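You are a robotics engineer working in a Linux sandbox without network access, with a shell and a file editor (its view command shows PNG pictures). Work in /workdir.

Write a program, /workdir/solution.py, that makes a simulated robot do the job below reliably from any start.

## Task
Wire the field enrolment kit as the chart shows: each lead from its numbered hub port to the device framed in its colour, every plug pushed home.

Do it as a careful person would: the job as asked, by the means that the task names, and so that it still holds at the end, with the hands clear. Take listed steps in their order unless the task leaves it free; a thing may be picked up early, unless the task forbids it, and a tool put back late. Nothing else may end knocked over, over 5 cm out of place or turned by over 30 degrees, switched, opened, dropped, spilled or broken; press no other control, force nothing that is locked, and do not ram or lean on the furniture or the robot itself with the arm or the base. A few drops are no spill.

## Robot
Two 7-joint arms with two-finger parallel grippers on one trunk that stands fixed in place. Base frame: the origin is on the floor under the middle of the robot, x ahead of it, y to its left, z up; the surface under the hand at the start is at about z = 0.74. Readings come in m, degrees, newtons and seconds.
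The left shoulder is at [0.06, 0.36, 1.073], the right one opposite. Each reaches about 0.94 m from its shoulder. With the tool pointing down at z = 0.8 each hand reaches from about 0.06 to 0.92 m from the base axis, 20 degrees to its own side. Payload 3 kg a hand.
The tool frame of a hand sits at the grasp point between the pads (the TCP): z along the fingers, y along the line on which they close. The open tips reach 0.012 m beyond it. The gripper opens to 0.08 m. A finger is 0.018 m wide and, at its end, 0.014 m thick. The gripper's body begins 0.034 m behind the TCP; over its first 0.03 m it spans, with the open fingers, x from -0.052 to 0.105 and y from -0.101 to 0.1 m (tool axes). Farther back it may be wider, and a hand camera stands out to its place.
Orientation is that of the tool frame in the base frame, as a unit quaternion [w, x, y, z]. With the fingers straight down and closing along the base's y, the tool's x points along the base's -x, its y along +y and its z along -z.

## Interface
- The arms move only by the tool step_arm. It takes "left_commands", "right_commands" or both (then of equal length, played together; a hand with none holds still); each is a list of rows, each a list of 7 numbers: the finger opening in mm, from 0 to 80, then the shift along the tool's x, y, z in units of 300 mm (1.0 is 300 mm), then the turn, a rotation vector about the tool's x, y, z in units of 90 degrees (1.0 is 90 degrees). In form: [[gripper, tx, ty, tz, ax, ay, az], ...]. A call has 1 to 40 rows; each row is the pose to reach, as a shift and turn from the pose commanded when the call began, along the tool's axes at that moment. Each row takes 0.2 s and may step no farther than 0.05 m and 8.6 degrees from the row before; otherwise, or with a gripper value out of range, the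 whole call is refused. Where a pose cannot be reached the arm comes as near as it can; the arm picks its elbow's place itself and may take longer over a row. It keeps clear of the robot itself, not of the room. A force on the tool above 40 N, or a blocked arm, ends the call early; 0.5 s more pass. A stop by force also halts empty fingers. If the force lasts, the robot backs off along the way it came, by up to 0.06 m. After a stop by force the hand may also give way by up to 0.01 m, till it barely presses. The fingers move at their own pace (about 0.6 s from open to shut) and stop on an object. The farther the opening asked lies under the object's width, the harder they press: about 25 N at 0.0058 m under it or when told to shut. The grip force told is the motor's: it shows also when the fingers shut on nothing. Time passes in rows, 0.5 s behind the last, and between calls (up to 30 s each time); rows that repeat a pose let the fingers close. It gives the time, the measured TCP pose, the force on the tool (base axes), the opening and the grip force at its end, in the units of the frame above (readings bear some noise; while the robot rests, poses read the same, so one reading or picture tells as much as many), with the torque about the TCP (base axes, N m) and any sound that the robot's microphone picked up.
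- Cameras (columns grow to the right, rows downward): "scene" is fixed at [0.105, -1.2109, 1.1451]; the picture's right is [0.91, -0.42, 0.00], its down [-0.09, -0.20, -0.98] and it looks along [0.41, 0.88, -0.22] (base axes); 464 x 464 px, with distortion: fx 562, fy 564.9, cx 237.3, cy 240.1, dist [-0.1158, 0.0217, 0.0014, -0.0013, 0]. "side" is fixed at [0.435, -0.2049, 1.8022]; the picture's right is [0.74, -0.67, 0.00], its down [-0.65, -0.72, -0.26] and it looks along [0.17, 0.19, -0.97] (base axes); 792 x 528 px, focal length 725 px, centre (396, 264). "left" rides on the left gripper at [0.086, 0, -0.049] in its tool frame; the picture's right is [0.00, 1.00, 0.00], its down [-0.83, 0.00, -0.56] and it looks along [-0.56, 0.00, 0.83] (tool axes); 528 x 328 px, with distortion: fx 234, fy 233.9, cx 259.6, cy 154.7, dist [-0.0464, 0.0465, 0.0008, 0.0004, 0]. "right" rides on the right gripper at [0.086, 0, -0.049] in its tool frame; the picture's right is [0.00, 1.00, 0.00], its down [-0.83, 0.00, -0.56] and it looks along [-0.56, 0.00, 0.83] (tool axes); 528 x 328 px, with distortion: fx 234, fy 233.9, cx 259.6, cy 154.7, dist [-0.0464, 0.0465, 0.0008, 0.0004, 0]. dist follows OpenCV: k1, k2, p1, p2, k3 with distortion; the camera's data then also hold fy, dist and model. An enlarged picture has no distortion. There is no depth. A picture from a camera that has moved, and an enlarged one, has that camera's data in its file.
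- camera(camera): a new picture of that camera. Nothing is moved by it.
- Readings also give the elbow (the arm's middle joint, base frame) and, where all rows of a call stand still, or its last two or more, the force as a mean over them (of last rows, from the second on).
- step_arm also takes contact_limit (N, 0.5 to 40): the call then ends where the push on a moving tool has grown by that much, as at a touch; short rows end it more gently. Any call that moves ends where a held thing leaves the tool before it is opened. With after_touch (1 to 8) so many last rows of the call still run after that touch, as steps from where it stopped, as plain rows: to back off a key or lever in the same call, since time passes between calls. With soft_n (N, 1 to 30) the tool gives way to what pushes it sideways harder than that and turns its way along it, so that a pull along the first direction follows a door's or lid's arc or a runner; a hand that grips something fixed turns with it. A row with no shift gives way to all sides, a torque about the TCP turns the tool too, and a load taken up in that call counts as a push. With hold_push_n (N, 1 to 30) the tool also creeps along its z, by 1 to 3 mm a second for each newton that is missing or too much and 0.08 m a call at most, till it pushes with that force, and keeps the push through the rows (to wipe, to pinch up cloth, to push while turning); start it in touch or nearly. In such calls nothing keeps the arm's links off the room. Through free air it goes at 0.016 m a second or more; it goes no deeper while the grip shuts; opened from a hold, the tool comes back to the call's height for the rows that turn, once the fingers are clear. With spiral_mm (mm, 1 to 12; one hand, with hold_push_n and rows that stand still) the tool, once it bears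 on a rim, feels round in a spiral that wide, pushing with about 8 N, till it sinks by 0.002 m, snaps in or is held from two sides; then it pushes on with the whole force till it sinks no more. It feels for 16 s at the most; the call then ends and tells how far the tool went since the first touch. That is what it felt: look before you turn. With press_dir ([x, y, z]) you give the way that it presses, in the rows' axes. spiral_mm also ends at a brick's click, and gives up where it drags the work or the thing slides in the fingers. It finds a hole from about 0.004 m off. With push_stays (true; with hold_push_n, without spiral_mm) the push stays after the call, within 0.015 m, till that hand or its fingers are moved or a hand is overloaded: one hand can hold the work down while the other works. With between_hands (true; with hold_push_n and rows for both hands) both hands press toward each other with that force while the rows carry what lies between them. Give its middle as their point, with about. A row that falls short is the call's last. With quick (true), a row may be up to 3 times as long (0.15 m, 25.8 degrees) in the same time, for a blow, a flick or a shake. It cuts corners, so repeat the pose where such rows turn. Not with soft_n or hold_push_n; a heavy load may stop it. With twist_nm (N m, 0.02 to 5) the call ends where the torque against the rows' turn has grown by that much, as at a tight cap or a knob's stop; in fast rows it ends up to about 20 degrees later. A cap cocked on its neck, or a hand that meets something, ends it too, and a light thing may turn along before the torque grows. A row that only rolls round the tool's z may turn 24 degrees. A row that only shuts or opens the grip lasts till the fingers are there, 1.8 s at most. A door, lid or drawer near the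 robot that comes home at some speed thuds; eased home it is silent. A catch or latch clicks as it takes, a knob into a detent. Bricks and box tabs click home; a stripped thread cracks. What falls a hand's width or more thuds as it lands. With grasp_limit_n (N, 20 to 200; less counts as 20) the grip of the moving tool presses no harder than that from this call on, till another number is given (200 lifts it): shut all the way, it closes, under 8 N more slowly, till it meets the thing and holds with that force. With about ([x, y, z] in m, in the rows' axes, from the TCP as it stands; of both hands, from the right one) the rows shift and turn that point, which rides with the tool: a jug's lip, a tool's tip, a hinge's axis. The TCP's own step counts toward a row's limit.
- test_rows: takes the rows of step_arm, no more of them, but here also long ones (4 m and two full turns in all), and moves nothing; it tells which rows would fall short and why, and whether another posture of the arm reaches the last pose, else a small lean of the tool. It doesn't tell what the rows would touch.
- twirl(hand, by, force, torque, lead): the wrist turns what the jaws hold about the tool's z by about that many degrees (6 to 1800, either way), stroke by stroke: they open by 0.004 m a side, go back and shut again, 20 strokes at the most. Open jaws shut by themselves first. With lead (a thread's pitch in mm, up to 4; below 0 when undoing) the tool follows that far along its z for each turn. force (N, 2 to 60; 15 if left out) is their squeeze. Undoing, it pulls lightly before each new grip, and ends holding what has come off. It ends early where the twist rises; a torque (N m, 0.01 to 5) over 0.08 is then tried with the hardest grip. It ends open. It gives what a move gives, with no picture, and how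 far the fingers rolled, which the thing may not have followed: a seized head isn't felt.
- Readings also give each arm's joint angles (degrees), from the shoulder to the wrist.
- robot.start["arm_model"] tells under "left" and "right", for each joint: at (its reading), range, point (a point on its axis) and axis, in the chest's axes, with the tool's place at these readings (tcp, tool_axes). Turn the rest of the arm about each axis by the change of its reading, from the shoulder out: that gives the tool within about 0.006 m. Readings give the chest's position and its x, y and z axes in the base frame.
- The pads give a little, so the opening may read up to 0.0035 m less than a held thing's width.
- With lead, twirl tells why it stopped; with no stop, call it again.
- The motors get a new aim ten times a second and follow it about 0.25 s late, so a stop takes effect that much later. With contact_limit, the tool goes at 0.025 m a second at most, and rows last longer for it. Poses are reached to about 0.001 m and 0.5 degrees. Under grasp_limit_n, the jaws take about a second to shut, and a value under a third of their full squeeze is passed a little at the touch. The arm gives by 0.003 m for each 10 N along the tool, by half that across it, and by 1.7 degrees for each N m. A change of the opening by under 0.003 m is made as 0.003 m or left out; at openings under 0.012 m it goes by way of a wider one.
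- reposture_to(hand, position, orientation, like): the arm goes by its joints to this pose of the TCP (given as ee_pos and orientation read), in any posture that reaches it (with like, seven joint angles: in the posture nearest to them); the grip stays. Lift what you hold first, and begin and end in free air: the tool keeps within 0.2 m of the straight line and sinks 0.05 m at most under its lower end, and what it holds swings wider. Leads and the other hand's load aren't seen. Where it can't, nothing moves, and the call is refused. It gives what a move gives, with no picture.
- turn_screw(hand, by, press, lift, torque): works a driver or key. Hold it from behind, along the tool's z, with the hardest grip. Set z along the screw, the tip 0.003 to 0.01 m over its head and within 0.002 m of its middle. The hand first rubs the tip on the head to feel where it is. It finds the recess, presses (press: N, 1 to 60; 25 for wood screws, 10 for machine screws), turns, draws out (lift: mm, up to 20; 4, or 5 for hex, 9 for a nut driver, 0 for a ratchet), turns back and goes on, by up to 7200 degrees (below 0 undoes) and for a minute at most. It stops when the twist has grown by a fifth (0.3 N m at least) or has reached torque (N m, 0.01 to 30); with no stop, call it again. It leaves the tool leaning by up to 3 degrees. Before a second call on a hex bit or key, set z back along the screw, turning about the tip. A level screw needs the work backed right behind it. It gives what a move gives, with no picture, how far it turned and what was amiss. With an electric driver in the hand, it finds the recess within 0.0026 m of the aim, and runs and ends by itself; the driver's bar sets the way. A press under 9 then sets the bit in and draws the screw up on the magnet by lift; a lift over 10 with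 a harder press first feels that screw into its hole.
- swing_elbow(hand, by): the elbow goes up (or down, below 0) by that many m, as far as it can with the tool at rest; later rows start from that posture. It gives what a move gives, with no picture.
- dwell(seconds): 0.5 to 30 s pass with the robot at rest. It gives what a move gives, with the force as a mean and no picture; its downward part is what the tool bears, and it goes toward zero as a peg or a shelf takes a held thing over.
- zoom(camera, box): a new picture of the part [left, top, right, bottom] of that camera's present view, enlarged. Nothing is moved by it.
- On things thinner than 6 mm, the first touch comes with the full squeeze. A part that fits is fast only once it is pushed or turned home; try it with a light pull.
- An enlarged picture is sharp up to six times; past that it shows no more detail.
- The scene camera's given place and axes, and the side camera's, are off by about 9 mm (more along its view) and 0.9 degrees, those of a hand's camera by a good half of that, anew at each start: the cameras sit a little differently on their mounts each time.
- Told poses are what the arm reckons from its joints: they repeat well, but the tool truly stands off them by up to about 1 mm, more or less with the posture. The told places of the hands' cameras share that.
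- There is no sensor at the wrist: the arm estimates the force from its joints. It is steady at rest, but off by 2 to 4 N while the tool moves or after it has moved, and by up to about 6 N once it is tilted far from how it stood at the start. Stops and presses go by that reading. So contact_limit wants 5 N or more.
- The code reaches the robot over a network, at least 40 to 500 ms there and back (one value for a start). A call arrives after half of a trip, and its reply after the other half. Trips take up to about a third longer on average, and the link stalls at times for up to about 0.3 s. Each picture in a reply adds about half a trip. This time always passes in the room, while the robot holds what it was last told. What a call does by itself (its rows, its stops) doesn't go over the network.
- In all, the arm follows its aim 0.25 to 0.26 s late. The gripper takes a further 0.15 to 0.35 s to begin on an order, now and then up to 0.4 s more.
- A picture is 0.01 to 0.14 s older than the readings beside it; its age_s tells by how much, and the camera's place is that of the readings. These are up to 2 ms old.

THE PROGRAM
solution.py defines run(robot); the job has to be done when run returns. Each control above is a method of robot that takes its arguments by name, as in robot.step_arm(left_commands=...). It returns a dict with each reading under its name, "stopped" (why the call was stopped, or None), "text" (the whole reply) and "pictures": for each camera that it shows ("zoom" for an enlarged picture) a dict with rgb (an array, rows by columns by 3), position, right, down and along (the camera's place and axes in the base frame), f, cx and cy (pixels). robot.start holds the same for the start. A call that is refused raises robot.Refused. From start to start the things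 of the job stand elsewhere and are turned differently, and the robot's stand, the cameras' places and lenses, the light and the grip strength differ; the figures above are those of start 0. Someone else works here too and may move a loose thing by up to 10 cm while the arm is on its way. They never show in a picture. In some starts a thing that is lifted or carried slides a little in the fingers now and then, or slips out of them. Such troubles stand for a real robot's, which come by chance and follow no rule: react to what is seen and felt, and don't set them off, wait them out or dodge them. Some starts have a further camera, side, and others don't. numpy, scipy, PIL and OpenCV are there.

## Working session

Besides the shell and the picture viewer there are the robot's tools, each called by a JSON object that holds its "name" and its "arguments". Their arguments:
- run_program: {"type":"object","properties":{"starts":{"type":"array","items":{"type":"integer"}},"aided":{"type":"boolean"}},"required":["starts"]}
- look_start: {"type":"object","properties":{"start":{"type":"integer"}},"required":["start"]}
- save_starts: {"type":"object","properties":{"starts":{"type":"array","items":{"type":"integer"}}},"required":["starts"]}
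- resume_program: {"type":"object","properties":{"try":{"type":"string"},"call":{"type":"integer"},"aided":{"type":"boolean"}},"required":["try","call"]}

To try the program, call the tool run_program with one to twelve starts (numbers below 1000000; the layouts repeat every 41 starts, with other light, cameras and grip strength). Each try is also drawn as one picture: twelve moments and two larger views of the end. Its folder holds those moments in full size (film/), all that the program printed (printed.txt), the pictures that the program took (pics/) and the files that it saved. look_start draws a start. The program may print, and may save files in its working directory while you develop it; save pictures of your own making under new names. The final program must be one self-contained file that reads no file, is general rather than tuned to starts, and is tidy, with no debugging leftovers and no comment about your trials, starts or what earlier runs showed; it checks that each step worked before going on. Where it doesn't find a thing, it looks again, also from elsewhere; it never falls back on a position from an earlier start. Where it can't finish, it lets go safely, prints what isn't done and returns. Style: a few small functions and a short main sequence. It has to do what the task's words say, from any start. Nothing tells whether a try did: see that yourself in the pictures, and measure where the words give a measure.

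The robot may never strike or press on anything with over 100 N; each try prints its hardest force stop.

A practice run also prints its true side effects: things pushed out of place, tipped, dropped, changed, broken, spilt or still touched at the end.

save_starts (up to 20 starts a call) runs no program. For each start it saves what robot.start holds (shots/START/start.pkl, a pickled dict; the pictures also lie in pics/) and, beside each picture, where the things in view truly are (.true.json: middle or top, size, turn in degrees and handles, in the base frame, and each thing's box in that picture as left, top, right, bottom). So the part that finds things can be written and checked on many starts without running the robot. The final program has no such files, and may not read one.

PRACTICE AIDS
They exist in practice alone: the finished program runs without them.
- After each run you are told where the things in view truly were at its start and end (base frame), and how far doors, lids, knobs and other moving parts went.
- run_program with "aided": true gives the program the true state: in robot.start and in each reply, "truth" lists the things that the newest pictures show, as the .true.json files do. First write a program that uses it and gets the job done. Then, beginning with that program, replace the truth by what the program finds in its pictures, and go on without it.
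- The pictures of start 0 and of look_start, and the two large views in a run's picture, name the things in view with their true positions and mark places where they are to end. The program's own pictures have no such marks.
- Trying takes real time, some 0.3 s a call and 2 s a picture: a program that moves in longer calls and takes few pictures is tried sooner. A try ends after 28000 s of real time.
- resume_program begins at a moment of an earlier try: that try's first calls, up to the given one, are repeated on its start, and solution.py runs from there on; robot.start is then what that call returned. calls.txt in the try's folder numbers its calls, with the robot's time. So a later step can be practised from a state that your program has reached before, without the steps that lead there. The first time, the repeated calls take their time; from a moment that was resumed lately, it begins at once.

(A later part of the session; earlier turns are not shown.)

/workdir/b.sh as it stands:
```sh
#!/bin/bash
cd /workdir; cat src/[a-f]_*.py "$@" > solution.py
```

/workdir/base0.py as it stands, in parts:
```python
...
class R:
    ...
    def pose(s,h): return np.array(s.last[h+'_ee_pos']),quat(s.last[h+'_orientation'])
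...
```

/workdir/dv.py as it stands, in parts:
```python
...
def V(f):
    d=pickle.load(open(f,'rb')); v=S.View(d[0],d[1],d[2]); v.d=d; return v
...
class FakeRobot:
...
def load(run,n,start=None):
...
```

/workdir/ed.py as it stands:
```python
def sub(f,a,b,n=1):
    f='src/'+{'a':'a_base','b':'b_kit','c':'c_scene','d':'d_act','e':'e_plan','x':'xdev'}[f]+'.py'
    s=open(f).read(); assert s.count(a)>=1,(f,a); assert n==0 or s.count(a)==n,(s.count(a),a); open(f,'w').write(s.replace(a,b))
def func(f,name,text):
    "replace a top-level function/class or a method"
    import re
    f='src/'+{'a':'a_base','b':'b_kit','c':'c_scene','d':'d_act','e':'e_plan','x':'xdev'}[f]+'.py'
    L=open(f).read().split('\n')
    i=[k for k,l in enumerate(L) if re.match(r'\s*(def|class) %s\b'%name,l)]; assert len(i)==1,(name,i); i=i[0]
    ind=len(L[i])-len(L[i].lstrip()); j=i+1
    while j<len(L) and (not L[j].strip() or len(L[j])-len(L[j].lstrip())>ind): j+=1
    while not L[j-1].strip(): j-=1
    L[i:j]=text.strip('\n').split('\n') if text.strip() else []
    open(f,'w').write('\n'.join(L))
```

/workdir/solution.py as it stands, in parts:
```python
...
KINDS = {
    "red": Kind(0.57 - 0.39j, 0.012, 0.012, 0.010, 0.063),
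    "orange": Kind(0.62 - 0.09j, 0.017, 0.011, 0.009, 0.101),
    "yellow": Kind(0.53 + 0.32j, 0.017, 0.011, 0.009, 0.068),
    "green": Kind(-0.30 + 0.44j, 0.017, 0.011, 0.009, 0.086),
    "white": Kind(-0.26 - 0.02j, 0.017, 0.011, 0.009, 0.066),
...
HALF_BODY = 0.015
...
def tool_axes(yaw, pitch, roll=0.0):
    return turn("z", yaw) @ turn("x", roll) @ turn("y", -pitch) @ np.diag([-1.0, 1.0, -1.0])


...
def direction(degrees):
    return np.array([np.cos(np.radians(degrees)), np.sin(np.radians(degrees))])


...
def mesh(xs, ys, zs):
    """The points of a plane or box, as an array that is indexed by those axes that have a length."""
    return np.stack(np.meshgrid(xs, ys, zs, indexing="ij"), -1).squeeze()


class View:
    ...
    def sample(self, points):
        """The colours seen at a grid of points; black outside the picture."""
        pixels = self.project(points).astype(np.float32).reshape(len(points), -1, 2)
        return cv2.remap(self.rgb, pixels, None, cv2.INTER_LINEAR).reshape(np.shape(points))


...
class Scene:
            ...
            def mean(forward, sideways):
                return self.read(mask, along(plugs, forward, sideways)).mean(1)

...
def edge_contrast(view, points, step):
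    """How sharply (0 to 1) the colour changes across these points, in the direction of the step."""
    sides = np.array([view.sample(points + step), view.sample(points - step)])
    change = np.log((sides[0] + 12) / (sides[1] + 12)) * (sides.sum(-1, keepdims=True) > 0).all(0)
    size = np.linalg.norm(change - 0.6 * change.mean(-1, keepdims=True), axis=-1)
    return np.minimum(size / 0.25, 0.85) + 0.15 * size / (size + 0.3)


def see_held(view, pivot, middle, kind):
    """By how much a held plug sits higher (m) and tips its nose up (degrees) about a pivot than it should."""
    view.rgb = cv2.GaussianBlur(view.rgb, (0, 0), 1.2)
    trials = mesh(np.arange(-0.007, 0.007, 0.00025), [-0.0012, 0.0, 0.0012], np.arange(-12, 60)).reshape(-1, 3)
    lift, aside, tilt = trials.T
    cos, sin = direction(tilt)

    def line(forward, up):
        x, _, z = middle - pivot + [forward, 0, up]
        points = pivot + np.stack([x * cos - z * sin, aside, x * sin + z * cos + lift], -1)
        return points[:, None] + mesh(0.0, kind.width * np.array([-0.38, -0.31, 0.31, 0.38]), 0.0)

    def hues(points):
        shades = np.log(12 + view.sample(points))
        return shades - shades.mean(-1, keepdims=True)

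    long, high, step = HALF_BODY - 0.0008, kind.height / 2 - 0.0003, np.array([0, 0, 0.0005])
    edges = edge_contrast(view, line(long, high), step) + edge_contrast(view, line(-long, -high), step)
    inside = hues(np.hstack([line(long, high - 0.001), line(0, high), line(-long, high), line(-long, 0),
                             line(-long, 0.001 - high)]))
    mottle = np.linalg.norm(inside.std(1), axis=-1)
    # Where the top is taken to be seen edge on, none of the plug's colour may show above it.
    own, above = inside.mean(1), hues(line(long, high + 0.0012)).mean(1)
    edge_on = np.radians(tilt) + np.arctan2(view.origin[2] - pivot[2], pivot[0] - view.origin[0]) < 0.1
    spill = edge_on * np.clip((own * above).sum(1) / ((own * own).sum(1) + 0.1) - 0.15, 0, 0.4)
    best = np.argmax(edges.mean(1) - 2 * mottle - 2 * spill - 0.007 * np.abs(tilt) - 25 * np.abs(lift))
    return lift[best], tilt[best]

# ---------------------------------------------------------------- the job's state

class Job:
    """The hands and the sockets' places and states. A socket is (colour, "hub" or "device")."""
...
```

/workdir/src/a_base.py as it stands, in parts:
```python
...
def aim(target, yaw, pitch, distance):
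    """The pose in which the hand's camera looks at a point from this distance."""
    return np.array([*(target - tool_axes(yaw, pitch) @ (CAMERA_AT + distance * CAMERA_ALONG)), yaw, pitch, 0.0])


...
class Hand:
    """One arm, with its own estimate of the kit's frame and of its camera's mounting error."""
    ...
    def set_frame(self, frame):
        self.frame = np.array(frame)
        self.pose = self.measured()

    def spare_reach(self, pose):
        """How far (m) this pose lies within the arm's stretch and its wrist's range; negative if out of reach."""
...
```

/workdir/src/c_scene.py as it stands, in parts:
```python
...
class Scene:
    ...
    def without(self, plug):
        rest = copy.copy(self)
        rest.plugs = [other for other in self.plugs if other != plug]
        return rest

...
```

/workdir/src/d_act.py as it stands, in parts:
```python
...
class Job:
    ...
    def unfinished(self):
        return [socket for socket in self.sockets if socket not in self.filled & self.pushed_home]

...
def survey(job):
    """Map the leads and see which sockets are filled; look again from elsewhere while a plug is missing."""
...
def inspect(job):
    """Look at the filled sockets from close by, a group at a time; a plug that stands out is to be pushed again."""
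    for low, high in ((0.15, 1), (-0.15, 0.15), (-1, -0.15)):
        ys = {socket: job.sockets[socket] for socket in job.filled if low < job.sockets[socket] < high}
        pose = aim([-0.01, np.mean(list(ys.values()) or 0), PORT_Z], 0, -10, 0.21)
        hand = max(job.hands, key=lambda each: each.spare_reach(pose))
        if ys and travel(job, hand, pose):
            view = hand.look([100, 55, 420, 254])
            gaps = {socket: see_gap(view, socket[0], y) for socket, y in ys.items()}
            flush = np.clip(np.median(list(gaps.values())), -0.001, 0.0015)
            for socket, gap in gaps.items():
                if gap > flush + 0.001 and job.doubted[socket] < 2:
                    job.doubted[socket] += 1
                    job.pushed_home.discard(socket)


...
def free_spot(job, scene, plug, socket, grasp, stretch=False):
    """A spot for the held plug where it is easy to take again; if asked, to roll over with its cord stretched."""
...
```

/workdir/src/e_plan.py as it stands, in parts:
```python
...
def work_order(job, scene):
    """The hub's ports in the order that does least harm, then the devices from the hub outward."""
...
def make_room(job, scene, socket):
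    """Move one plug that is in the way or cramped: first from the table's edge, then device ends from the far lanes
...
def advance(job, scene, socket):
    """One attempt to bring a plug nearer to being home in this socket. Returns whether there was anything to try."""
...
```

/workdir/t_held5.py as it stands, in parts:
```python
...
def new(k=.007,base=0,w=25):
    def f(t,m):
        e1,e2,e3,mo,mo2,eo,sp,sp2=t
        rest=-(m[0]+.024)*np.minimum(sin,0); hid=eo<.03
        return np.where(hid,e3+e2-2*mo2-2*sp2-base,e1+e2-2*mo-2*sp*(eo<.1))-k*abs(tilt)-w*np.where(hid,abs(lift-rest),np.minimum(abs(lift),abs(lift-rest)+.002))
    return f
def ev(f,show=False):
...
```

```bash
cd /workdir && cat > t_held6.py <<'E'
from t_held5 import *
def new2(k,base,w,cap):
    f=new(k,base,w)
    def g(t,m):
        hid=t[5]<.03
        return f(t,m)-9*(lift>np.where(hid,cap,.007))
    return g
ev(new2(.007,.1,25,.007),True)
def simple(t,m):
    e1,e2,e3,mo,mo2,eo,sp,sp2=t
    hid=eo<.03
    return np.where(hid,e3+e2-2*mo2-2*sp2,e1+e2-2*mo-2*sp*(eo<.1))-.007*abs(tilt)-25*abs(lift)-9*(lift>.007)
ev(simple,True)
E
python3 t_held6.py
```

```text
n 510 bad 16 >1.5: 27 changed 10
024_start1/p135 whi -0.7/25 true dz0.1/0 e12.6
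024_start10/p529 ora -0.2/4 true dz2.4/8 e-4.0
024_start10/p944 ora 6.3/1 true dz5.2/-18 e8.9
024_start10/p951 ora -3.0/9 true dz12.7/-8 e-7.9
024_start39/p525 red -0.2/3 true dz2.2/7 e-3.9
024_start5/p366 yel -1.0/5 true dz2.5/10 e-5.2
025_start12/p184 ora -1.5/-5 true dz1.2/-5 e-3.0
025_start12/p260 ora 0.3/1 true dz5.4/11 e-9.2
025_start12/p488 yel -0.5/-3 true dz0.6/0 e-2.6
025_start19/p697 ora 6.5/14 true dz6.2/-18 e14.7
025_start25/p356 ora -0.5/6 true dz3.5/11 e-5.7
025_start38/p516 ora 0.0/0 true dz2.6/9 e-6.4
027_start22/p129 whi 0.3/-16 true dz2.2/-7 e-6.8
027_start22/p585 red -1.5/-14 true dz1.4/-6 e-7.1
028_start27/p379 yel 6.0/0 true dz6.0/-23 e9.4
028_start27/p386 yel -0.5/-3 true dz-0.4/-23 e7.8
027_start18/p710 blu ok0 5.5/-7 -> 5.0/-12
027_start19/p985 ora ok0 5.5/23 -> 6.8/-17
028_start15/p606 pur ok1 -1.0/5 -> -0.2/0
028_start29/p346 pur ok0 -0.2/1 -> 4.8/-17
028_start29/p356 pur ok0 -0.2/0 -> 4.5/-17
028_start29/p383 pur ok0 -1.0/7 -> 6.5/-13
028_start29/p407 pur ok0 0.0/2 -> 5.0/-17
028_start29/p414 pur ok0 0.0/0 -> 4.3/-17
028_start29/p445 pur ok0 0.0/3 -> 5.3/-15
028_start29/p452 pur ok0 -0.2/0 -> 4.0/-15
n 510 bad 17 >1.5: 29 changed 16
024_start1/p135 whi -0.7/25 true dz0.1/0 e12.6
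024_start10/p285 red 1.0/2 true dz2.9/11 e-5.5
024_start10/p529 ora -0.2/4 true dz2.4/8 e-4.0
024_start10/p944 ora 6.3/1 true dz5.2/-18 e8.9
024_start10/p951 ora -3.0/9 true dz12.7/-8 e-7.9
024_start39/p525 red -0.2/3 true dz2.2/7 e-3.9
024_start5/p366 yel -1.0/5 true dz2.5/10 e-5.2
025_start12/p184 ora -1.5/-5 true dz1.2/-5 e-3.0
025_start12/p260 ora 0.3/1 true dz5.4/11 e-9.2
025_start12/p488 yel -0.5/-3 true dz0.6/0 e-2.6
025_start19/p697 ora 6.5/14 true dz6.2/-18 e14.7
025_start25/p356 ora -0.5/6 true dz3.5/11 e-5.7
025_start38/p516 ora 0.0/0 true dz2.6/9 e-6.4
027_start22/p129 whi 0.3/-16 true dz2.2/-7 e-6.8
027_start22/p585 red -1.5/-14 true dz1.4/-6 e-7.1
028_start27/p379 yel 6.0/0 true dz6.0/-23 e9.4
028_start27/p386 yel -0.5/-3 true dz-0.4/-23 e7.8
025_start19/p524 pur ok1 -0.5/2 -> 0.3/-1
027_start18/p710 blu ok0 5.5/-7 -> 4.8/-13
027_start19/p985 ora ok0 5.5/23 -> 6.8/-17
028_start15/p606 pur ok1 -1.0/5 -> -0.2/0
028_start19/p716 pur ok1 0.0/3 -> 0.0/-2
028_start20/p627 pur ok1 0.5/0 -> 0.5/-3
028_start23/p476 pur ok1 0.3/2 -> 0.8/-1
028_start29/p346 pur ok0 -0.2/1 -> 4.3/-20
028_start29/p356 pur ok0 -0.2/0 -> 4.3/-20
028_start29/p383 pur ok0 -1.0/7 -> 6.3/-20
028_start29/p407 pur ok0 0.0/2 -> 4.5/-21
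028_start29/p414 pur ok0 0.0/0 -> 3.8/-21
028_start29/p445 pur ok0 0.0/3 -> 4.5/-20
028_start29/p452 pur ok0 -0.2/0 -> 3.5/-21
028_start29/p683 pur ok1 1.0/0 -> 1.0/-3
028_start29/p704 pur ok1 3.5/-7 -> 3.3/-11
```

```bash
cd /workdir && cat > e9.py <<'E'
from ed import *
func('c','see_held','''
def see_held(view, pivot, middle, kind):
    """By how much a held plug sits higher (m) and tips its nose up (degrees) about a pivot than it should."""
    view.rgb = cv2.GaussianBlur(view.rgb, (0, 0), 1.2)
    trials = mesh(np.arange(-0.007, 0.007, 0.00025), [-0.0012, 0.0, 0.0012], np.arange(-24, 60)).reshape(-1, 3)
    lift, aside, tilt = trials.T
    (cos, sin), offset = direction(tilt), middle - pivot

    def line(forward, up):
        x, z = offset[0] + forward, offset[2] + up
        points = pivot + np.stack([x * cos - z * sin, aside, x * sin + z * cos + lift], -1)
        return points[:, None] + mesh(0.0, kind.width * np.array([-0.38, -0.31, 0.31, 0.38]), 0.0)

    def hues(points):
        shades = np.log(12 + view.sample(points))
        return shades - shades.mean(-1, keepdims=True)

    # The plug shows from the lower edge of its back to the far edge of its top, unless the top is turned away.
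    slope = np.radians(tilt) + np.arctan2(view.origin[2] - pivot[2], pivot[0] - view.origin[0])
    back, high, step = 0.0008 - HALF_BODY, kind.height / 2 - 0.0003, np.array([0, 0, 0.0005])
    hidden = slope < 0.03
    far, top = np.where(hidden, back, -back), high - 0.001 * hidden
    edges = edge_contrast(view, line(far, high), step) + edge_contrast(view, line(back, -high), step)
    inside = hues(np.hstack([line(far, high - 0.001), line((far + back) / 2, top), line(back, top), line(back, 0),
                             line(back, 0.001 - high)]))
    mottle = np.linalg.norm(inside.std(1), axis=-1)
    own, above = inside.mean(1), hues(line(far, high + 0.0012)).mean(1)
    spill = (slope < 0.1) * np.clip((own * above).sum(1) / ((own * own).sum(1) + 0.1) - 0.15, 0, 0.4)
    best = np.argmax(edges.mean(1) - 2 * mottle - 2 * spill - 0.05 * hidden - 0.007 * np.abs(tilt) - 25 * np.abs(lift))
    return lift[best], tilt[best]
''')
E
python3 e9.py && ./b.sh; cat > t_held7.py <<'E'
from dv import *
from solution import *
rows=pickle.load(open('held0.pkl','rb')); bad=[];ch=[];res=[]
for r in rows:
    v=V('runs/'+r[0]); pose=v.d[4]; socket,gp,back,y=v.d[6][:4]; kind=KINDS[socket[0]]; rise=gp[2]-kind.height/2
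    pivot = pose[:3] + 0.008 * tool_axes(*pose[3:])[:, 2]; middle=pose[:3]+[back,0,-rise]; m=middle-pivot
    L,T=see_held(v,pivot,middle,kind); L*=1e3
    if r[9]==r[9] and abs(r[7])<4 and abs(r[10])<10:
        tip=L+(m[0]*1e3+24)*np.sin(np.radians(T)); true=r[8]+24*np.sin(np.radians(r[9]-90)); res.append(abs(tip-true))
        if abs(tip-true)>2.5: bad.append('%s %s %.1f/%.0f true dz%.1f/%.0f e%.1f'%(r[0][:-12],r[1][0][:3],L,T,r[8],r[9]-90,tip-true))
    elif abs(T-r[6])>2: ch.append('%s %s ok%s %.1f/%.0f -> %.1f/%.0f'%(r[0][:-12],r[1][0][:3],r[3],r[5],r[6],L,T))
print('n',len(res),'bad',len(bad),'>1.5:',sum(np.array(res)>1.5),'changed',len(ch)); print('\n'.join(bad+ch))
E
time python3 t_held7.py
```

```text
n 510 bad 17 >1.5: 28 changed 12
024_start1/p135 whi -0.7/25 true dz0.1/0 e12.6
024_start10/p285 red 0.5/0 true dz2.9/11 e-7.0
024_start10/p529 ora -0.2/4 true dz2.4/8 e-4.0
024_start10/p944 ora 6.3/1 true dz5.2/-18 e8.9
024_start10/p951 ora -3.0/9 true dz12.7/-8 e-7.9
024_start39/p525 red -0.2/3 true dz2.2/7 e-3.9
024_start5/p366 yel -1.0/5 true dz2.5/10 e-5.2
025_start12/p184 ora -1.5/-5 true dz1.2/-5 e-3.0
025_start12/p260 ora 0.3/1 true dz5.4/11 e-9.2
025_start12/p488 yel -0.5/-3 true dz0.6/0 e-2.6
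025_start19/p697 ora 6.5/14 true dz6.2/-18 e14.7
025_start25/p356 ora -0.5/6 true dz3.5/11 e-5.7
025_start38/p516 ora 0.0/0 true dz2.6/9 e-6.4
027_start22/p129 whi 0.3/-16 true dz2.2/-7 e-6.8
027_start22/p585 red -1.5/-14 true dz1.4/-6 e-7.1
028_start27/p379 yel 6.0/0 true dz6.0/-23 e9.4
028_start27/p386 yel -0.5/-3 true dz-0.4/-23 e7.8
025_start19/p524 pur ok1 -0.5/2 -> 0.3/-1
027_start19/p985 ora ok0 5.5/23 -> 6.8/-17
028_start15/p606 pur ok1 -1.0/5 -> -0.2/0
028_start19/p716 pur ok1 0.0/3 -> 0.0/-2
028_start29/p346 pur ok0 -0.2/1 -> 4.3/-20
028_start29/p356 pur ok0 -0.2/0 -> 4.3/-20
028_start29/p383 pur ok0 -1.0/7 -> 6.5/-14
028_start29/p407 pur ok0 0.0/2 -> 5.0/-17
028_start29/p414 pur ok0 0.0/0 -> 4.3/-17
028_start29/p445 pur ok0 0.0/3 -> 4.5/-20
028_start29/p452 pur ok0 -0.2/0 -> 3.3/-21
028_start29/p704 pur ok1 3.5/-7 -> 3.3/-11
real	1m13.602s
user	1m2.298s
sys	0m8.357s
```

```bash
cd /workdir && cat > t_smoke.py <<'E'
from dv import *
import time
def fake(job,views):
    def move(s,*w,**k):
        for x in w: s.pose=np.concatenate([x,s.pose[len(x):]])
        return True
    S.Hand.move=move; S.Hand.measured=lambda s,near=None:s.pose.copy(); S.Hand.look=lambda s,box=None:min(views,key=lambda v:abs(v.origin[1]-s.pose[1]))
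    S.Hand.unwind=lambda s:None
    job.approached=set(job.filled)
_m=S.Hand.measured
for run,n in (('028_start27',814),('028_start27',191),('028_start27',490)):
    S.Hand.measured=_m
    job,sc,views=load(run,n); fake(job,views); t=time.time()
    sc=S.survey(job); print(len(sc.plugs),len(job.filled),time.time()-t)
    if n==814:
        S.inspect(job); print(job.unfinished()); continue
    _h=S.handle; S.handle=lambda job,scene,plug,s,g,ins:(print('handle',s,plug,ins,S.free_spot(job,scene.without(plug),plug,s,g)))
    todo=S.work_order(job,sc); print(todo); print(S.make_room(job,sc,todo[0]),S.advance(job,sc,todo[0]),time.time()-t); S.handle=_h
    S.Hand.reading=lambda s,k:np.array(.0163) if k=='opening' else np.zeros(7)
    S.advance(job,sc,todo[0])
    import importlib; importlib.reload(S); _m=S.Hand.measured
# reach of the new viewpoints over all layouts
for run in sorted(glob.glob('runs/02[5-8]_start*')):
    f=sorted(glob.glob(run+'/s[0-9]*.pkl'))
    if not f: continue
    st=pickle.load(open(f[0],'rb')); r=FakeRobot(int(run.split('start')[1])); hands=[]
    for name,frame,mount in st['hands']:
        h=S.Hand(r,name); h.set_frame(frame); hands.append(h)
    P=[S.aim([-.01,y,S.PORT_Z],0,-10,.21) for y in (.278,0,-.317)]+[np.array([-.165,y,.28,0,-15,0]) for y in (.29,-.29)]
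    o=[round(1e3*max(h.spare_reach(p) for h in hands)) for p in P]
    if min(o)<20: print(run,hands[0].frame.round(2),o)
print(P[0])
E
python3 t_smoke.py
```

```text
0 14 2.1904044151306152
[('orange', 'hub'), ('white', 'hub'), ('blue', 'hub'), ('orange', 'device')]
14 0 3.0546715259552
[('blue', 'hub'), ('yellow', 'hub'), ('red', 'hub'), ('white', 'hub'), ('orange', 'hub'), ('purple', 'hub'), ('green', 'hub'), ('orange', 'device'), ('yellow', 'device'), ('white', 'device'), ('green', 'device'), ('blue', 'device'), ('red', 'device'), ('purple', 'device')]
handle ('yellow', 'device') Plug(colour='yellow', x=np.float64(-0.07799999999999979), y=np.float64(-0.4179999999999998), heading=np.float64(-56.0), score=np.float64(0.8405230894248913)) False Plug(colour='yellow', x=np.float64(-0.09999999999999987), y=np.float64(-0.52), heading=np.float64(-85.47720198160516), score=0)
handle ('blue', 'hub') Plug(colour='blue', x=np.float64(-0.1591267664491354), y=np.float64(0.02138010779882522), heading=np.float64(95.0), score=np.float64(0.9756475529837251)) True Plug(colour='blue', x=np.float64(-0.21699999999999997), y=np.float64(-0.08914285714285719), heading=np.float64(92.4984436670186), score=0)
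True True 5.887087106704712
9 5 3.222067356109619
[('yellow', 'hub'), ('green', 'hub'), ('orange', 'device'), ('yellow', 'device'), ('white', 'device'), ('green', 'device'), ('blue', 'device'), ('red', 'device'), ('purple', 'device')]
handle ('yellow', 'device') Plug(colour='yellow', x=np.float64(-0.1949999999999999), y=np.float64(-0.39033333333333314), heading=np.float64(-99.0), score=np.float64(0.9932567242567815)) False Plug(colour='yellow', x=np.float64(-0.15399999999999991), y=np.float64(-0.52), heading=np.float64(-99.0), score=0)
handle ('yellow', 'hub') Plug(colour='yellow', x=np.float64(-0.21533333333333324), y=np.float64(0.011666666666667233), heading=np.float64(88.0), score=np.float64(0.9148911808570135)) True Plug(colour='yellow', x=np.float64(-0.19899999999999995), y=np.float64(-0.014857142857142902), heading=np.float64(88.0), score=0)
True True 5.9493584632873535
runs/025_start12 [ 0.78 -0.    0.74 -0.01] [50, -27, 54, 153, 154]
runs/025_start6 [ 0.73 -0.    0.74 -0.  ] [101, 18, 104, 201, 201]
runs/027_start12 [ 0.78 -0.    0.74  0.  ] [50, -27, 54, 153, 154]
runs/027_start17 [ 0.78 -0.05  0.74 -0.01] [43, -7, 55, 146, 157]
runs/027_start22 [0.73 0.   0.74 0.01] [100, 18, 103, 200, 200]
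runs/028_start17 [ 0.78 -0.05  0.74  0.  ] [43, -7, 55, 146, 157]
runs/028_start24 [ 0.78 -0.05  0.74  0.  ] [44, -7, 55, 146, 156]
runs/028_start30 [ 0.78 -0.    0.74  0.  ] [52, -26, 55, 155, 155]
[ -0.01936181   0.278        0.16888369   0.         -10.
   0.        ]
```

```bash
cd /workdir && python3 - <<'E'
from ed import *
sub('d','PORT_Z], 0, -10, 0.21)','PORT_Z], 0, 4, 0.21)')
E
./b.sh; sed -i 's/0,-10,.21/0,4,.21/; s/^for run,n in (.*/for run,n in ():/' t_smoke.py; python3 t_smoke.py; ./b.sh src/xdev.py; rm -rf src_v9; cp -r src src_v9; python3 -c "import solution"
```

```text
[-0.05026351  0.278       0.16279047  0.          4.          0.        ]
```

{"name": "run_program", "arguments": {"starts": [33,34,35,36,60,68,52,41,42,44,45,46], "aided": true}}

```text
start 33: the program ran to its end; ended at 2594 s after 954 calls; force stops 0; side effects: none; picture: runs/029_start33/film.png
truly, at the start (base frame, m): red lead middle [0.652, -0.076, 0.743]; red plug middle [0.693, 0.194, 0.746], turned -9.0 degrees; red plug middle [0.61, -0.346, 0.746], turned 171.0 degrees; green lead middle [0.452, 0.087, 0.743]; green plug middle [0.451, 0.36, 0.745], turned 0.0 degrees; green plug middle [0.452, -0.185, 0.745], turned -180.0 degrees; orange lead middle [0.644, -0.103, 0.743]; orange plug middle [0.619, 0.168, 0.745], turned 5.0 degrees; orange plug middle [0.668, -0.374, 0.745], turned -175.0 degrees; yellow lead middle [0.592, 0.012, 0.743]; yellow plug middle [0.595, 0.284, 0.745], turned 0.0 degrees; yellow plug middle [0.59, -0.261, 0.745], turned 180.0 degrees; white lead middle [0.683, 0.088, 0.743]; white plug middle [0.66, 0.359, 0.745], turned 5.0 degrees; white plug middle [0.706, -0.184, 0.745], turned -175.0 degrees; blue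 lead middle [0.645, 0.0, 0.743]
truly, at the end (base frame, m): red lead middle [0.591, 0.181, 0.745]; red plug middle [0.592, 0.45, 0.746], turned -159.0 degrees; red plug middle [0.603, -0.022, 0.751], turned -91.0 degrees; green lead middle [0.592, 0.136, 0.757]; green plug middle [0.719, 0.277, 0.78], turned -89.0 degrees; green plug middle [0.719, 0.0, 0.78], turned -90.0 degrees; orange lead middle [0.643, 0.048, 0.764]; orange plug middle [0.718, 0.195, 0.78], turned -86.0 degrees; orange plug middle [0.719, 0.075, 0.78], turned -89.0 degrees; yellow lead middle [0.606, -0.173, 0.759]; yellow plug middle [0.718, -0.04, 0.78], turned -86.0 degrees; yellow plug middle [0.719, -0.198, 0.78], turned -89.0 degrees; white lead middle [0.634, -0.133, 0.753]; white plug middle [0.719, 0.038, 0.78], turned -90.0 degrees; white plug middle [0.719, -0.277, 0.78], turned -90.0 degrees; blue lead middle [0.572, -0.096, 0.751]
The robot refused a call: dev time limit
Not done: the red lead is not home in its hub socket.
Not done: the blue lead is not home in its device socket.
Not done: the red lead is not home in its device socket.
Not done: the green lead is not home in its device socket.
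Not done: the purple lead is not home in its device socket.
DONE [('red', 'hub'), ('blue', 'device'), ('red', 'device'), ('green', 'device'), ('purple', 'device')]

start 34: the program ran to its end; ended at 1655 s after 700 calls; force stops 0; side effects: none; picture: runs/029_start34/film.png
truly, at the start (base frame, m): red lead middle [0.539, 0.05, 0.743]; red plug middle [0.55, 0.323, 0.746], turned -2.0 degrees; red plug middle [0.527, -0.222, 0.746], turned 178.0 degrees; green lead middle [0.409, 0.03, 0.743]; green plug middle [0.451, 0.297, 0.745], turned -6.0 degrees; green plug middle [0.373, -0.237, 0.745], turned -178.0 degrees; orange lead middle [0.518, -0.026, 0.743]; orange plug middle [0.521, 0.247, 0.745], turned -1.0 degrees; orange plug middle [0.515, -0.298, 0.745], turned 179.0 degrees; yellow lead middle [0.477, -0.057, 0.743]; yellow plug middle [0.485, 0.216, 0.745], turned -2.0 degrees; yellow plug middle [0.469, -0.329, 0.745], turned 178.0 degrees; white lead middle [0.556, -0.105, 0.743]; white plug middle [0.57, 0.167, 0.745], turned -3.0 degrees; white plug middle [0.543, -0.377, 0.745], turned 177.0 degrees; blue lead middle [0.59, 0.025, 0.743]
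truly, at the end (base frame, m): red lead middle [0.489, 0.196, 0.757]; red plug middle [0.619, 0.31, 0.78], turned -90.0 degrees; red plug middle [0.62, 0.064, 0.78], turned -90.0 degrees; green lead middle [0.492, 0.087, 0.76]; green plug middle [0.62, 0.228, 0.78], turned -90.0 degrees; green plug middle [0.619, -0.05, 0.78], turned -90.0 degrees; orange lead middle [0.483, 0.094, 0.756]; orange plug middle [0.619, 0.147, 0.78], turned -90.0 degrees; orange plug middle [0.619, 0.026, 0.78], turned -90.0 degrees; yellow lead middle [0.481, -0.16, 0.757]; yellow plug middle [0.619, -0.088, 0.78], turned -90.0 degrees; yellow plug middle [0.619, -0.247, 0.78], turned -90.0 degrees; white lead middle [0.498, -0.174, 0.757]; white plug middle [0.618, -0.013, 0.78], turned -88.0 degrees; white plug middle [0.619, -0.327, 0.78], turned -91.0 degrees; blue lead middle [0.488, -0.292, 0.755]
DONE []

start 35: the program ran to its end; ended at 1536 s after 668 calls; force stops 0; side effects: none; picture: runs/029_start35/film.png
truly, at the start (base frame, m): red lead middle [0.559, 0.02, 0.743]; red plug middle [0.508, 0.287, 0.746], turned 9.0 degrees; red plug middle [0.621, -0.245, 0.746], turned -169.0 degrees; green lead middle [0.368, -0.102, 0.743]; green plug middle [0.406, 0.167, 0.746], turned -16.0 degrees; green plug middle [0.348, -0.374, 0.745], turned 176.0 degrees; orange lead middle [0.527, -0.055, 0.746]; orange plug middle [0.614, 0.196, 0.748], turned -28.0 degrees; orange plug middle [0.513, -0.323, 0.745], turned -180.0 degrees; yellow lead middle [0.465, -0.058, 0.743]; yellow plug middle [0.465, 0.214, 0.745], turned 0.0 degrees; yellow plug middle [0.465, -0.331, 0.745], turned -180.0 degrees; white lead middle [0.547, 0.009, 0.743];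 white plug middle [0.549, 0.275, 0.745], turned 12.0 degrees; white plug middle [0.552, -0.255, 0.746], turned -162.0 degrees; blue lead middle [0.563, -0.117, 0.744]
truly, at the end (base frame, m): red lead middle [0.494, 0.168, 0.756]; red plug middle [0.619, 0.31, 0.78], turned -90.0 degrees; red plug middle [0.618, 0.064, 0.78], turned -89.0 degrees; green lead middle [0.491, 0.091, 0.759]; green plug middle [0.619, 0.228, 0.78], turned -90.0 degrees; green plug middle [0.618, -0.049, 0.779], turned -92.0 degrees; orange lead middle [0.502, 0.134, 0.758]; orange plug middle [0.619, 0.147, 0.78], turned -91.0 degrees; orange plug middle [0.619, 0.026, 0.78], turned -90.0 degrees; yellow lead middle [0.494, -0.2, 0.759]; yellow plug middle [0.618, -0.088, 0.779], turned -90.0 degrees; yellow plug middle [0.619, -0.247, 0.78], turned -89.0 degrees; white lead middle [0.501, -0.179, 0.758]; white plug middle [0.619, -0.012, 0.78], turned -90.0 degrees; white plug middle [0.619, -0.327, 0.78], turned -90.0 degrees; blue lead middle [0.489, -0.284, 0.756]
DONE []

start 36: the program ran to its end; ended at 1651 s after 757 calls; force stops 0; side effects: none; picture: runs/029_start36/film.png
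truly, at the start (base frame, m): red lead middle [0.455, -0.038, 0.743]; red plug middle [0.445, 0.235, 0.746], turned 2.0 degrees; red plug middle [0.464, -0.31, 0.746], turned -178.0 degrees; green lead middle [0.403, 0.134, 0.743]; green plug middle [0.468, 0.398, 0.745], turned -11.0 degrees; green plug middle [0.345, -0.131, 0.745], turned 177.0 degrees; orange lead middle [0.513, 0.05, 0.743]; orange plug middle [0.513, 0.322, 0.745], turned 0.0 degrees; orange plug middle [0.513, -0.223, 0.745], turned 180.0 degrees; yellow lead middle [0.484, 0.123, 0.743]; yellow plug middle [0.485, 0.394, 0.745], turned -8.0 degrees; yellow plug middle [0.484, -0.149, 0.745], turned 177.0 degrees; white lead middle [0.596, 0.1, 0.743]; white plug middle [0.595, 0.372, 0.745], turned 0.0 degrees; white plug middle [0.597, -0.173, 0.745], turned -180.0 degrees; blue lead middle [0.545, 0.05, 0.743]
truly, at the end (base frame, m): red lead middle [0.488, 0.282, 0.758]; red plug middle [0.62, 0.41, 0.78], turned -90.0 degrees; red plug middle [0.62, 0.164, 0.78], turned -90.0 degrees; green lead middle [0.492, 0.187, 0.759]; green plug middle [0.62, 0.327, 0.78], turned -90.0 degrees; green plug middle [0.619, 0.05, 0.78], turned -90.0 degrees; orange lead middle [0.492, 0.209, 0.756]; orange plug middle [0.62, 0.247, 0.78], turned -90.0 degrees; orange plug middle [0.62, 0.126, 0.78], turned -90.0 degrees; yellow lead middle [0.503, -0.096, 0.759]; yellow plug middle [0.619, 0.012, 0.779], turned -92.0 degrees; yellow plug middle [0.619, -0.147, 0.78], turned -89.0 degrees; white lead middle [0.498, -0.072, 0.758]; white plug middle [0.619, 0.088, 0.78], turned -90.0 degrees; white plug middle [0.619, -0.227, 0.78], turned -90.0 degrees; blue lead middle [0.488, -0.183, 0.755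]
DONE []

start 60: the program ran to its end; ended at 1985 s after 841 calls; force stops 1, the hardest at 52 N; side effects: none; picture: runs/029_start60/film.png
truly, at the start (base frame, m): red lead middle [0.382, 0.178, 0.743]; red plug middle [0.355, 0.448, 0.746], turned 4.0 degrees; red plug middle [0.393, -0.094, 0.746], turned -176.0 degrees; green lead middle [0.327, 0.13, 0.743]; green plug middle [0.322, 0.403, 0.745], turned 1.0 degrees; green plug middle [0.332, -0.142, 0.745], turned -179.0 degrees; orange lead middle [0.526, 0.211, 0.743]; orange plug middle [0.503, 0.482, 0.745], turned 5.0 degrees; orange plug middle [0.548, -0.061, 0.745], turned -173.0 degrees; yellow lead middle [0.43, 0.163, 0.743]; yellow plug middle [0.42, 0.435, 0.745], turned 2.0 degrees; yellow plug middle [0.439, -0.109, 0.745], turned -178.0 degrees; white lead middle [0.554, 0.104, 0.743]; white plug middle [0.535, 0.376, 0.745], turned 4.0 degrees; white plug middle [0.57, -0.168, 0.745], turned 180.0 degrees; blue lead middle [0.51, -0.004, 0.743]
truly, at the end (base frame, m): red lead middle [0.438, 0.338, 0.757]; red plug middle [0.57, 0.46, 0.78], turned -90.0 degrees; red plug middle [0.57, 0.214, 0.78], turned -90.0 degrees; green lead middle [0.442, 0.236, 0.759]; green plug middle [0.569, 0.378, 0.78], turned -90.0 degrees; green plug middle [0.569, 0.1, 0.78], turned -90.0 degrees; orange lead middle [0.448, 0.276, 0.757]; orange plug middle [0.569, 0.297, 0.78], turned -90.0 degrees; orange plug middle [0.569, 0.176, 0.78], turned -90.0 degrees; yellow lead middle [0.434, -0.023, 0.757]; yellow plug middle [0.569, 0.062, 0.779], turned -91.0 degrees; yellow plug middle [0.569, -0.097, 0.78], turned -89.0 degrees; white lead middle [0.449, -0.021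, 0.757]; white plug middle [0.569, 0.138, 0.78], turned -90.0 degrees; white plug middle [0.569, -0.177, 0.78], turned -90.0 degrees; blue lead middle [0.439, -0.145, 0.755]
DONE []

start 68: the program ran to its end; ended at 1801 s after 786 calls; force stops 0; side effects: none; picture: runs/029_start68/film.png
truly, at the start (base frame, m): red lead middle [0.549, 0.05, 0.743]; red plug middle [0.549, 0.323, 0.746], turned 0.0 degrees; red plug middle [0.549, -0.223, 0.746], turned 180.0 degrees; green lead middle [0.504, 0.154, 0.743]; green plug middle [0.522, 0.426, 0.745], turned -4.0 degrees; green plug middle [0.487, -0.118, 0.745], turned 176.0 degrees; orange lead middle [0.649, 0.128, 0.743]; orange plug middle [0.693, 0.396, 0.745], turned -4.0 degrees; orange plug middle [0.605, -0.14, 0.745], turned 168.0 degrees; yellow lead middle [0.671, 0.106, 0.747]; yellow plug middle [0.626, 0.372, 0.746], turned 3.0 degrees; yellow plug middle [0.716, -0.162, 0.745], turned -177.0 degrees; white lead middle [0.691, 0.007, 0.743]; white plug middle [0.664, 0.272, 0.747], turned 20.0 degrees; white plug middle [0.705, -0.262, 0.745], turned -175.0 degrees; blue lead middle [0.621, -0.038, 0.743]
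truly, at the end (base frame, m): red lead middle [0.588, 0.284, 0.757]; red plug middle [0.72, 0.41, 0.78], turned -90.0 degrees; red plug middle [0.719, 0.164, 0.78], turned -90.0 degrees; green lead middle [0.592, 0.187, 0.759]; green plug middle [0.72, 0.328, 0.78], turned -90.0 degrees; green plug middle [0.719, 0.05, 0.78], turned -90.0 degrees; orange lead middle [0.592, 0.156, 0.753]; orange plug middle [0.72, 0.247, 0.78], turned -90.0 degrees; orange plug middle [0.719, 0.125, 0.78], turned -89.0 degrees; yellow lead middle [0.618, -0.05, 0.757]; yellow plug middle [0.719, 0.012, 0.78], turned -91.0 degrees; yellow plug middle [0.719, -0.148, 0.78], turned -90.0 degrees; white lead middle [0.612, -0.082, 0.757]; white plug middle [0.719, 0.088, 0.78], turned -91.0 degrees; white plug middle [0.719, -0.227, 0.78], turned -90.0 degrees; blue lead middle [0.594, -0.204, 0.756]
DONE []

start 52: the program ran to its end; ended at 2001 s after 754 calls; force stops 0; side effects: none; picture: runs/029_start52/film.png
truly, at the start (base frame, m): red lead middle [0.42, 0.404, 0.743]; red plug middle [0.397, 0.676, 0.746], turned 5.0 degrees; red plug middle [0.444, 0.132, 0.746], turned -175.0 degrees; green lead middle [0.307, 0.486, 0.743]; green plug middle [0.31, 0.758, 0.745], turned 3.0 degrees; green plug middle [0.297, 0.213, 0.745], turned 178.0 degrees; orange lead middle [0.565, 0.398, 0.743]; orange plug middle [0.562, 0.671, 0.745], turned 1.0 degrees; orange plug middle [0.568, 0.126, 0.745], turned -179.0 degrees; yellow lead middle [0.515, 0.573, 0.743]; yellow plug middle [0.471, 0.841, 0.745], turned 7.0 degrees; yellow plug middle [0.553, 0.304, 0.745], turned -173.0 degrees; white lead middle [0.494, 0.472, 0.745]; white plug middle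 [0.521, 0.742, 0.745], turned 1.0 degrees; white plug middle [0.463, 0.203, 0.745], turned 179.0 degrees; blue lead middle [0.494, 0.402, 0.743]
truly, at the end (base frame, m): red lead middle [0.437, 0.739, 0.758]; red plug middle [0.57, 0.86, 0.78], turned -91.0 degrees; red plug middle [0.569, 0.614, 0.78], turned -90.0 degrees; green lead middle [0.442, 0.636, 0.76]; green plug middle [0.569, 0.778, 0.781], turned -89.0 degrees; green plug middle [0.569, 0.5, 0.78], turned -90.0 degrees; orange lead middle [0.45, 0.682, 0.759]; orange plug middle [0.569, 0.697, 0.781], turned -91.0 degrees; orange plug middle [0.569, 0.576, 0.78], turned -90.0 degrees; yellow lead middle [0.502, 0.319, 0.763]; yellow plug middle [0.569, 0.462, 0.78], turned -90.0 degrees; yellow plug middle [0.569, 0.302, 0.78], turned -88.0 degrees; white lead middle [0.45, 0.379, 0.756]; white plug middle [0.569, 0.538, 0.779], turned -90.0 degrees; white plug middle [0.569, 0.223, 0.78], turned -90.0 degrees; blue lead middle [0.439, 0.261, 0.756]
DONE []

start 41: the program ran to its end; ended at 1581 s after 635 calls; force stops 0; side effects: none; picture: runs/029_start41/film.png
truly, at the start (base frame, m): red lead middle [0.596, -0.178, 0.743]; red plug middle [0.572, 0.092, 0.746], turned 15.0 degrees; red plug middle [0.607, -0.451, 0.746], turned -178.0 degrees; green lead middle [0.574, -0.031, 0.743]; green plug middle [0.613, 0.239, 0.745], turned -6.0 degrees; green plug middle [0.531, -0.299, 0.745], turned 178.0 degrees; orange lead middle [0.753, -0.018, 0.743]; orange plug middle [0.759, 0.254, 0.745], turned -2.0 degrees; orange plug middle [0.742, -0.291, 0.748], turned 175.0 degrees; yellow lead middle [0.693, -0.207, 0.743]; yellow plug middle [0.64, 0.058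, 0.745], turned 9.0 degrees; yellow plug middle [0.738, -0.471, 0.745], turned 175.0 degrees; white lead middle [0.743, -0.09, 0.743]; white plug middle [0.735, 0.182, 0.745], turned 2.0 degrees; white plug middle [0.752, -0.363, 0.745], turned -179.0 degrees; blue lead middle [0.694, -0.1, 0.744]
truly, at the end (base frame, m): red lead middle [0.638, 0.131, 0.759]; red plug middle [0.769, 0.26, 0.78], turned -90.0 degrees; red plug middle [0.77, 0.014, 0.78], turned -90.0 degrees; green lead middle [0.642, 0.037, 0.758]; green plug middle [0.769, 0.177, 0.78], turned -89.0 degrees; green plug middle [0.769, -0.1, 0.78], turned -90.0 degrees; orange lead middle [0.646, 0.073, 0.756]; orange plug middle [0.769, 0.097, 0.779], turned -91.0 degrees; orange plug middle [0.769, -0.024, 0.78], turned -89.0 degrees; yellow lead middle [0.651, -0.256, 0.759]; yellow plug middle [0.769, -0.138, 0.78], turned -90.0 degrees; yellow plug middle [0.769, -0.298, 0.78], turned -90.0 degrees; white lead middle [0.652, -0.221, 0.756]; white plug middle [0.769, -0.062, 0.78], turned -89.0 degrees; white plug middle [0.769, -0.377, 0.78], turned -90.0 degrees; blue lead middle [0.64, -0.338, 0.757]
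DONE []

start 42: the program ran to its end; ended at 1307 s after 595 calls; force stops 0; side effects: none; picture: runs/029_start42/film.png
truly, at the start (base frame, m): red lead middle [0.589, -0.122, 0.743]; red plug middle [0.561, 0.149, 0.746], turned 5.0 degrees; red plug middle [0.6, -0.393, 0.746], turned 179.0 degrees; green lead middle [0.468, 0.025, 0.743]; green plug middle [0.465, 0.297, 0.745], turned 1.0 degrees; green plug middle [0.471, -0.248, 0.745], turned -179.0 degrees; orange lead middle [0.62, -0.071, 0.743]; orange plug middle [0.617, 0.201, 0.745], turned 2.0 degrees; orange plug middle [0.631, -0.343, 0.745], turned -172.0 degrees; yellow lead middle [0.575, -0.014, 0.743]; yellow plug middle [0.568, 0.257, 0.745], turned 4.0 degrees; yellow plug middle [0.578, -0.284, 0.745], turned -168.0 degrees; white lead middle [0.667, -0.046, 0.743]; white plug middle [0.661, 0.22, 0.745], turned -18.0 degrees; white plug middle [0.665, -0.314, 0.745], turned 172.0 degrees; blue lead middle [0.665, 0.054, 0.744]
truly, at the end (base frame, m): red lead middle [0.587, 0.184, 0.757]; red plug middle [0.72, 0.31, 0.78], turned -90.0 degrees; red plug middle [0.719, 0.064, 0.78], turned -90.0 degrees; green lead middle [0.592, 0.086, 0.76]; green plug middle [0.72, 0.228, 0.78], turned -90.0 degrees; green plug middle [0.719, -0.05, 0.78], turned -90.0 degrees; orange lead middle [0.594, 0.127, 0.757]; orange plug middle [0.719, 0.147, 0.78], turned -90.0 degrees; orange plug middle [0.719, 0.026, 0.779], turned -90.0 degrees; yellow lead middle [0.602, -0.196, 0.756]; yellow plug middle [0.719, -0.088, 0.78], turned -91.0 degrees; yellow plug middle [0.719, -0.248, 0.78], turned -87.0 degrees; white lead middle [0.601, -0.175, 0.756]; white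 plug middle [0.719, -0.012, 0.78], turned -90.0 degrees; white plug middle [0.719, -0.327, 0.78], turned -91.0 degrees; blue lead middle [0.59, -0.276, 0.756]
DONE []

start 44: the program ran to its end; ended at 1405 s after 632 calls; force stops 0; side effects: none; picture: runs/029_start44/film.png
truly, at the start (base frame, m): red lead middle [0.55, 0.051, 0.743]; red plug middle [0.549, 0.323, 0.746], turned -4.0 degrees; red plug middle [0.549, -0.221, 0.746], turned 180.0 degrees; green lead middle [0.461, 0.057, 0.743]; green plug middle [0.466, 0.33, 0.745], turned -1.0 degrees; green plug middle [0.457, -0.215, 0.745], turned 179.0 degrees; orange lead middle [0.638, -0.022, 0.743]; orange plug middle [0.623, 0.25, 0.745], turned 1.0 degrees; orange plug middle [0.662, -0.294, 0.745], turned -175.0 degrees; yellow lead middle [0.598, 0.078, 0.743]; yellow plug middle [0.611, 0.35, 0.745], turned -3.0 degrees; yellow plug middle [0.586, -0.194, 0.745], turned 177.0 degrees; white lead middle [0.672, 0.146, 0.743]; white plug middle [0.682, 0.418, 0.745], turned -2.0 degrees; white plug middle [0.663, -0.127, 0.745], turned 178.0 degrees; blue lead middle [0.72, 0.078, 0.743]
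truly, at the end (base frame, m): red lead middle [0.587, 0.285, 0.758]; red plug middle [0.718, 0.41, 0.78], turned -90.0 degrees; red plug middle [0.72, 0.164, 0.78], turned -90.0 degrees; green lead middle [0.591, 0.188, 0.76]; green plug middle [0.719, 0.328, 0.78], turned -90.0 degrees; green plug middle [0.719, 0.05, 0.78], turned -91.0 degrees; orange lead middle [0.601, 0.233, 0.757]; orange plug middle [0.719, 0.247, 0.78], turned -90.0 degrees; orange plug middle [0.719, 0.126, 0.78], turned -90.0 degrees; yellow lead middle [0.595, -0.098, 0.757]; yellow plug middle [0.719, 0.012, 0.78], turned -90.0 degrees; yellow plug middle [0.719, -0.147, 0.78], turned -88.0 degrees; white lead middle [0.601, -0.07, 0.759]; white plug middle [0.719, 0.088, 0.779], turned -89.0 degrees; white plug middle [0.719, -0.227, 0.78], turned -89.0 degrees; blue lead middle [0.594, -0.17, 0.756]
DONE []

start 45: the program ran to its end; ended at 1387 s after 652 calls; force stops 0; side effects: none; picture: runs/029_start45/film.png
truly, at the start (base frame, m): red lead middle [0.601, 0.11, 0.743]; red plug middle [0.598, 0.383, 0.746], turned 1.0 degrees; red plug middle [0.604, -0.163, 0.746], turned -179.0 degrees; green lead middle [0.504, -0.017, 0.743]; green plug middle [0.501, 0.256, 0.745], turned 1.0 degrees; green plug middle [0.507, -0.289, 0.745], turned -179.0 degrees; orange lead middle [0.67, 0.01, 0.743]; orange plug middle [0.669, 0.282, 0.745], turned 0.0 degrees; orange plug middle [0.67, -0.263, 0.745], turned -180.0 degrees; yellow lead middle [0.626, 0.025, 0.743]; yellow plug middle [0.626, 0.298, 0.745], turned 0.0 degrees; yellow plug middle [0.627, -0.247, 0.745], turned -180.0 degrees; white lead middle [0.766, -0.087, 0.743]; white plug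 middle [0.758, 0.186, 0.745], turned 2.0 degrees; white plug middle [0.774, -0.359, 0.745], turned -178.0 degrees; blue lead middle [0.691, -0.076, 0.743]
truly, at the end (base frame, m): red lead middle [0.638, 0.237, 0.757]; red plug middle [0.77, 0.36, 0.78], turned -90.0 degrees; red plug middle [0.77, 0.114, 0.78], turned -90.0 degrees; green lead middle [0.642, 0.136, 0.759]; green plug middle [0.77, 0.278, 0.78], turned -90.0 degrees; green plug middle [0.769, 0.0, 0.78], turned -90.0 degrees; orange lead middle [0.646, 0.173, 0.757]; orange plug middle [0.769, 0.197, 0.78], turned -90.0 degrees; orange plug middle [0.769, 0.075, 0.78], turned -90.0 degrees; yellow lead middle [0.631, -0.111, 0.756]; yellow plug middle [0.769, -0.038, 0.78], turned -90.0 degrees; yellow plug middle [0.768, -0.197, 0.78], turned -90.0 degrees; white lead middle [0.653, -0.128, 0.755]; white plug middle [0.769, 0.038, 0.78], turned -90.0 degrees; white plug middle [0.769, -0.277, 0.78], turned -90.0 degrees; blue lead middle [0.644, -0.22, 0.756]
DONE []

start 46: the program ran to its end; ended at 1979 s after 814 calls; force stops 1, the hardest at 176 N; side effects: none; picture: runs/029_start46/film.png
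truly, at the start (base frame, m): red lead middle [0.577, 0.173, 0.743]; red plug middle [0.556, 0.445, 0.746], turned 5.0 degrees; red plug middle [0.598, -0.099, 0.746], turned -176.0 degrees; green lead middle [0.55, 0.018, 0.743]; green plug middle [0.538, 0.287, 0.745], turned -7.0 degrees; green plug middle [0.547, -0.252, 0.745], turned 179.0 degrees; orange lead middle [0.726, 0.023, 0.743]; orange plug middle [0.774, 0.29, 0.746], turned -4.0 degrees; orange plug middle [0.687, -0.244, 0.745], turned -175.0 degrees; yellow lead middle [0.639, 0.115, 0.743]; yellow plug middle [0.636, 0.388, 0.745], turned 0.0 degrees; yellow plug middle [0.641, -0.157, 0.745], turned -180.0 degrees; white lead middle [0.688, 0.102, 0.743]; white plug middle [0.679, 0.37, 0.745], turned 2.0 degrees; white plug middle [0.73, -0.162, 0.745], turned 180.0 degrees; blue lead middle [0.755, 0.173, 0.743]
truly, at the end (base frame, m): red lead middle [0.639, 0.336, 0.757]; red plug middle [0.77, 0.46, 0.78], turned -90.0 degrees; red plug middle [0.77, 0.214, 0.78], turned -90.0 degrees; green lead middle [0.696, 0.179, 0.771]; green plug middle [0.769, 0.378, 0.78], turned -89.0 degrees; green plug middle [0.769, 0.099, 0.78], turned -86.0 degrees; orange lead middle [0.651, 0.285, 0.756]; orange plug middle [0.769, 0.297, 0.78], turned -90.0 degrees; orange plug middle [0.769, 0.176, 0.78], turned -90.0 degrees; yellow lead middle [0.631, -0.021, 0.756]; yellow plug middle [0.769, 0.062, 0.779], turned -90.0 degrees; yellow plug middle [0.769, -0.097, 0.78], turned -90.0 degrees; white lead middle [0.651, -0.029, 0.757]; white plug middle [0.769, 0.138, 0.78], turned -90.0 degrees; white plug middle [0.769, -0.177, 0.78], turned -90.0 degrees; blue lead middle [0.639, -0.148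, 0.755]
DONE []
```

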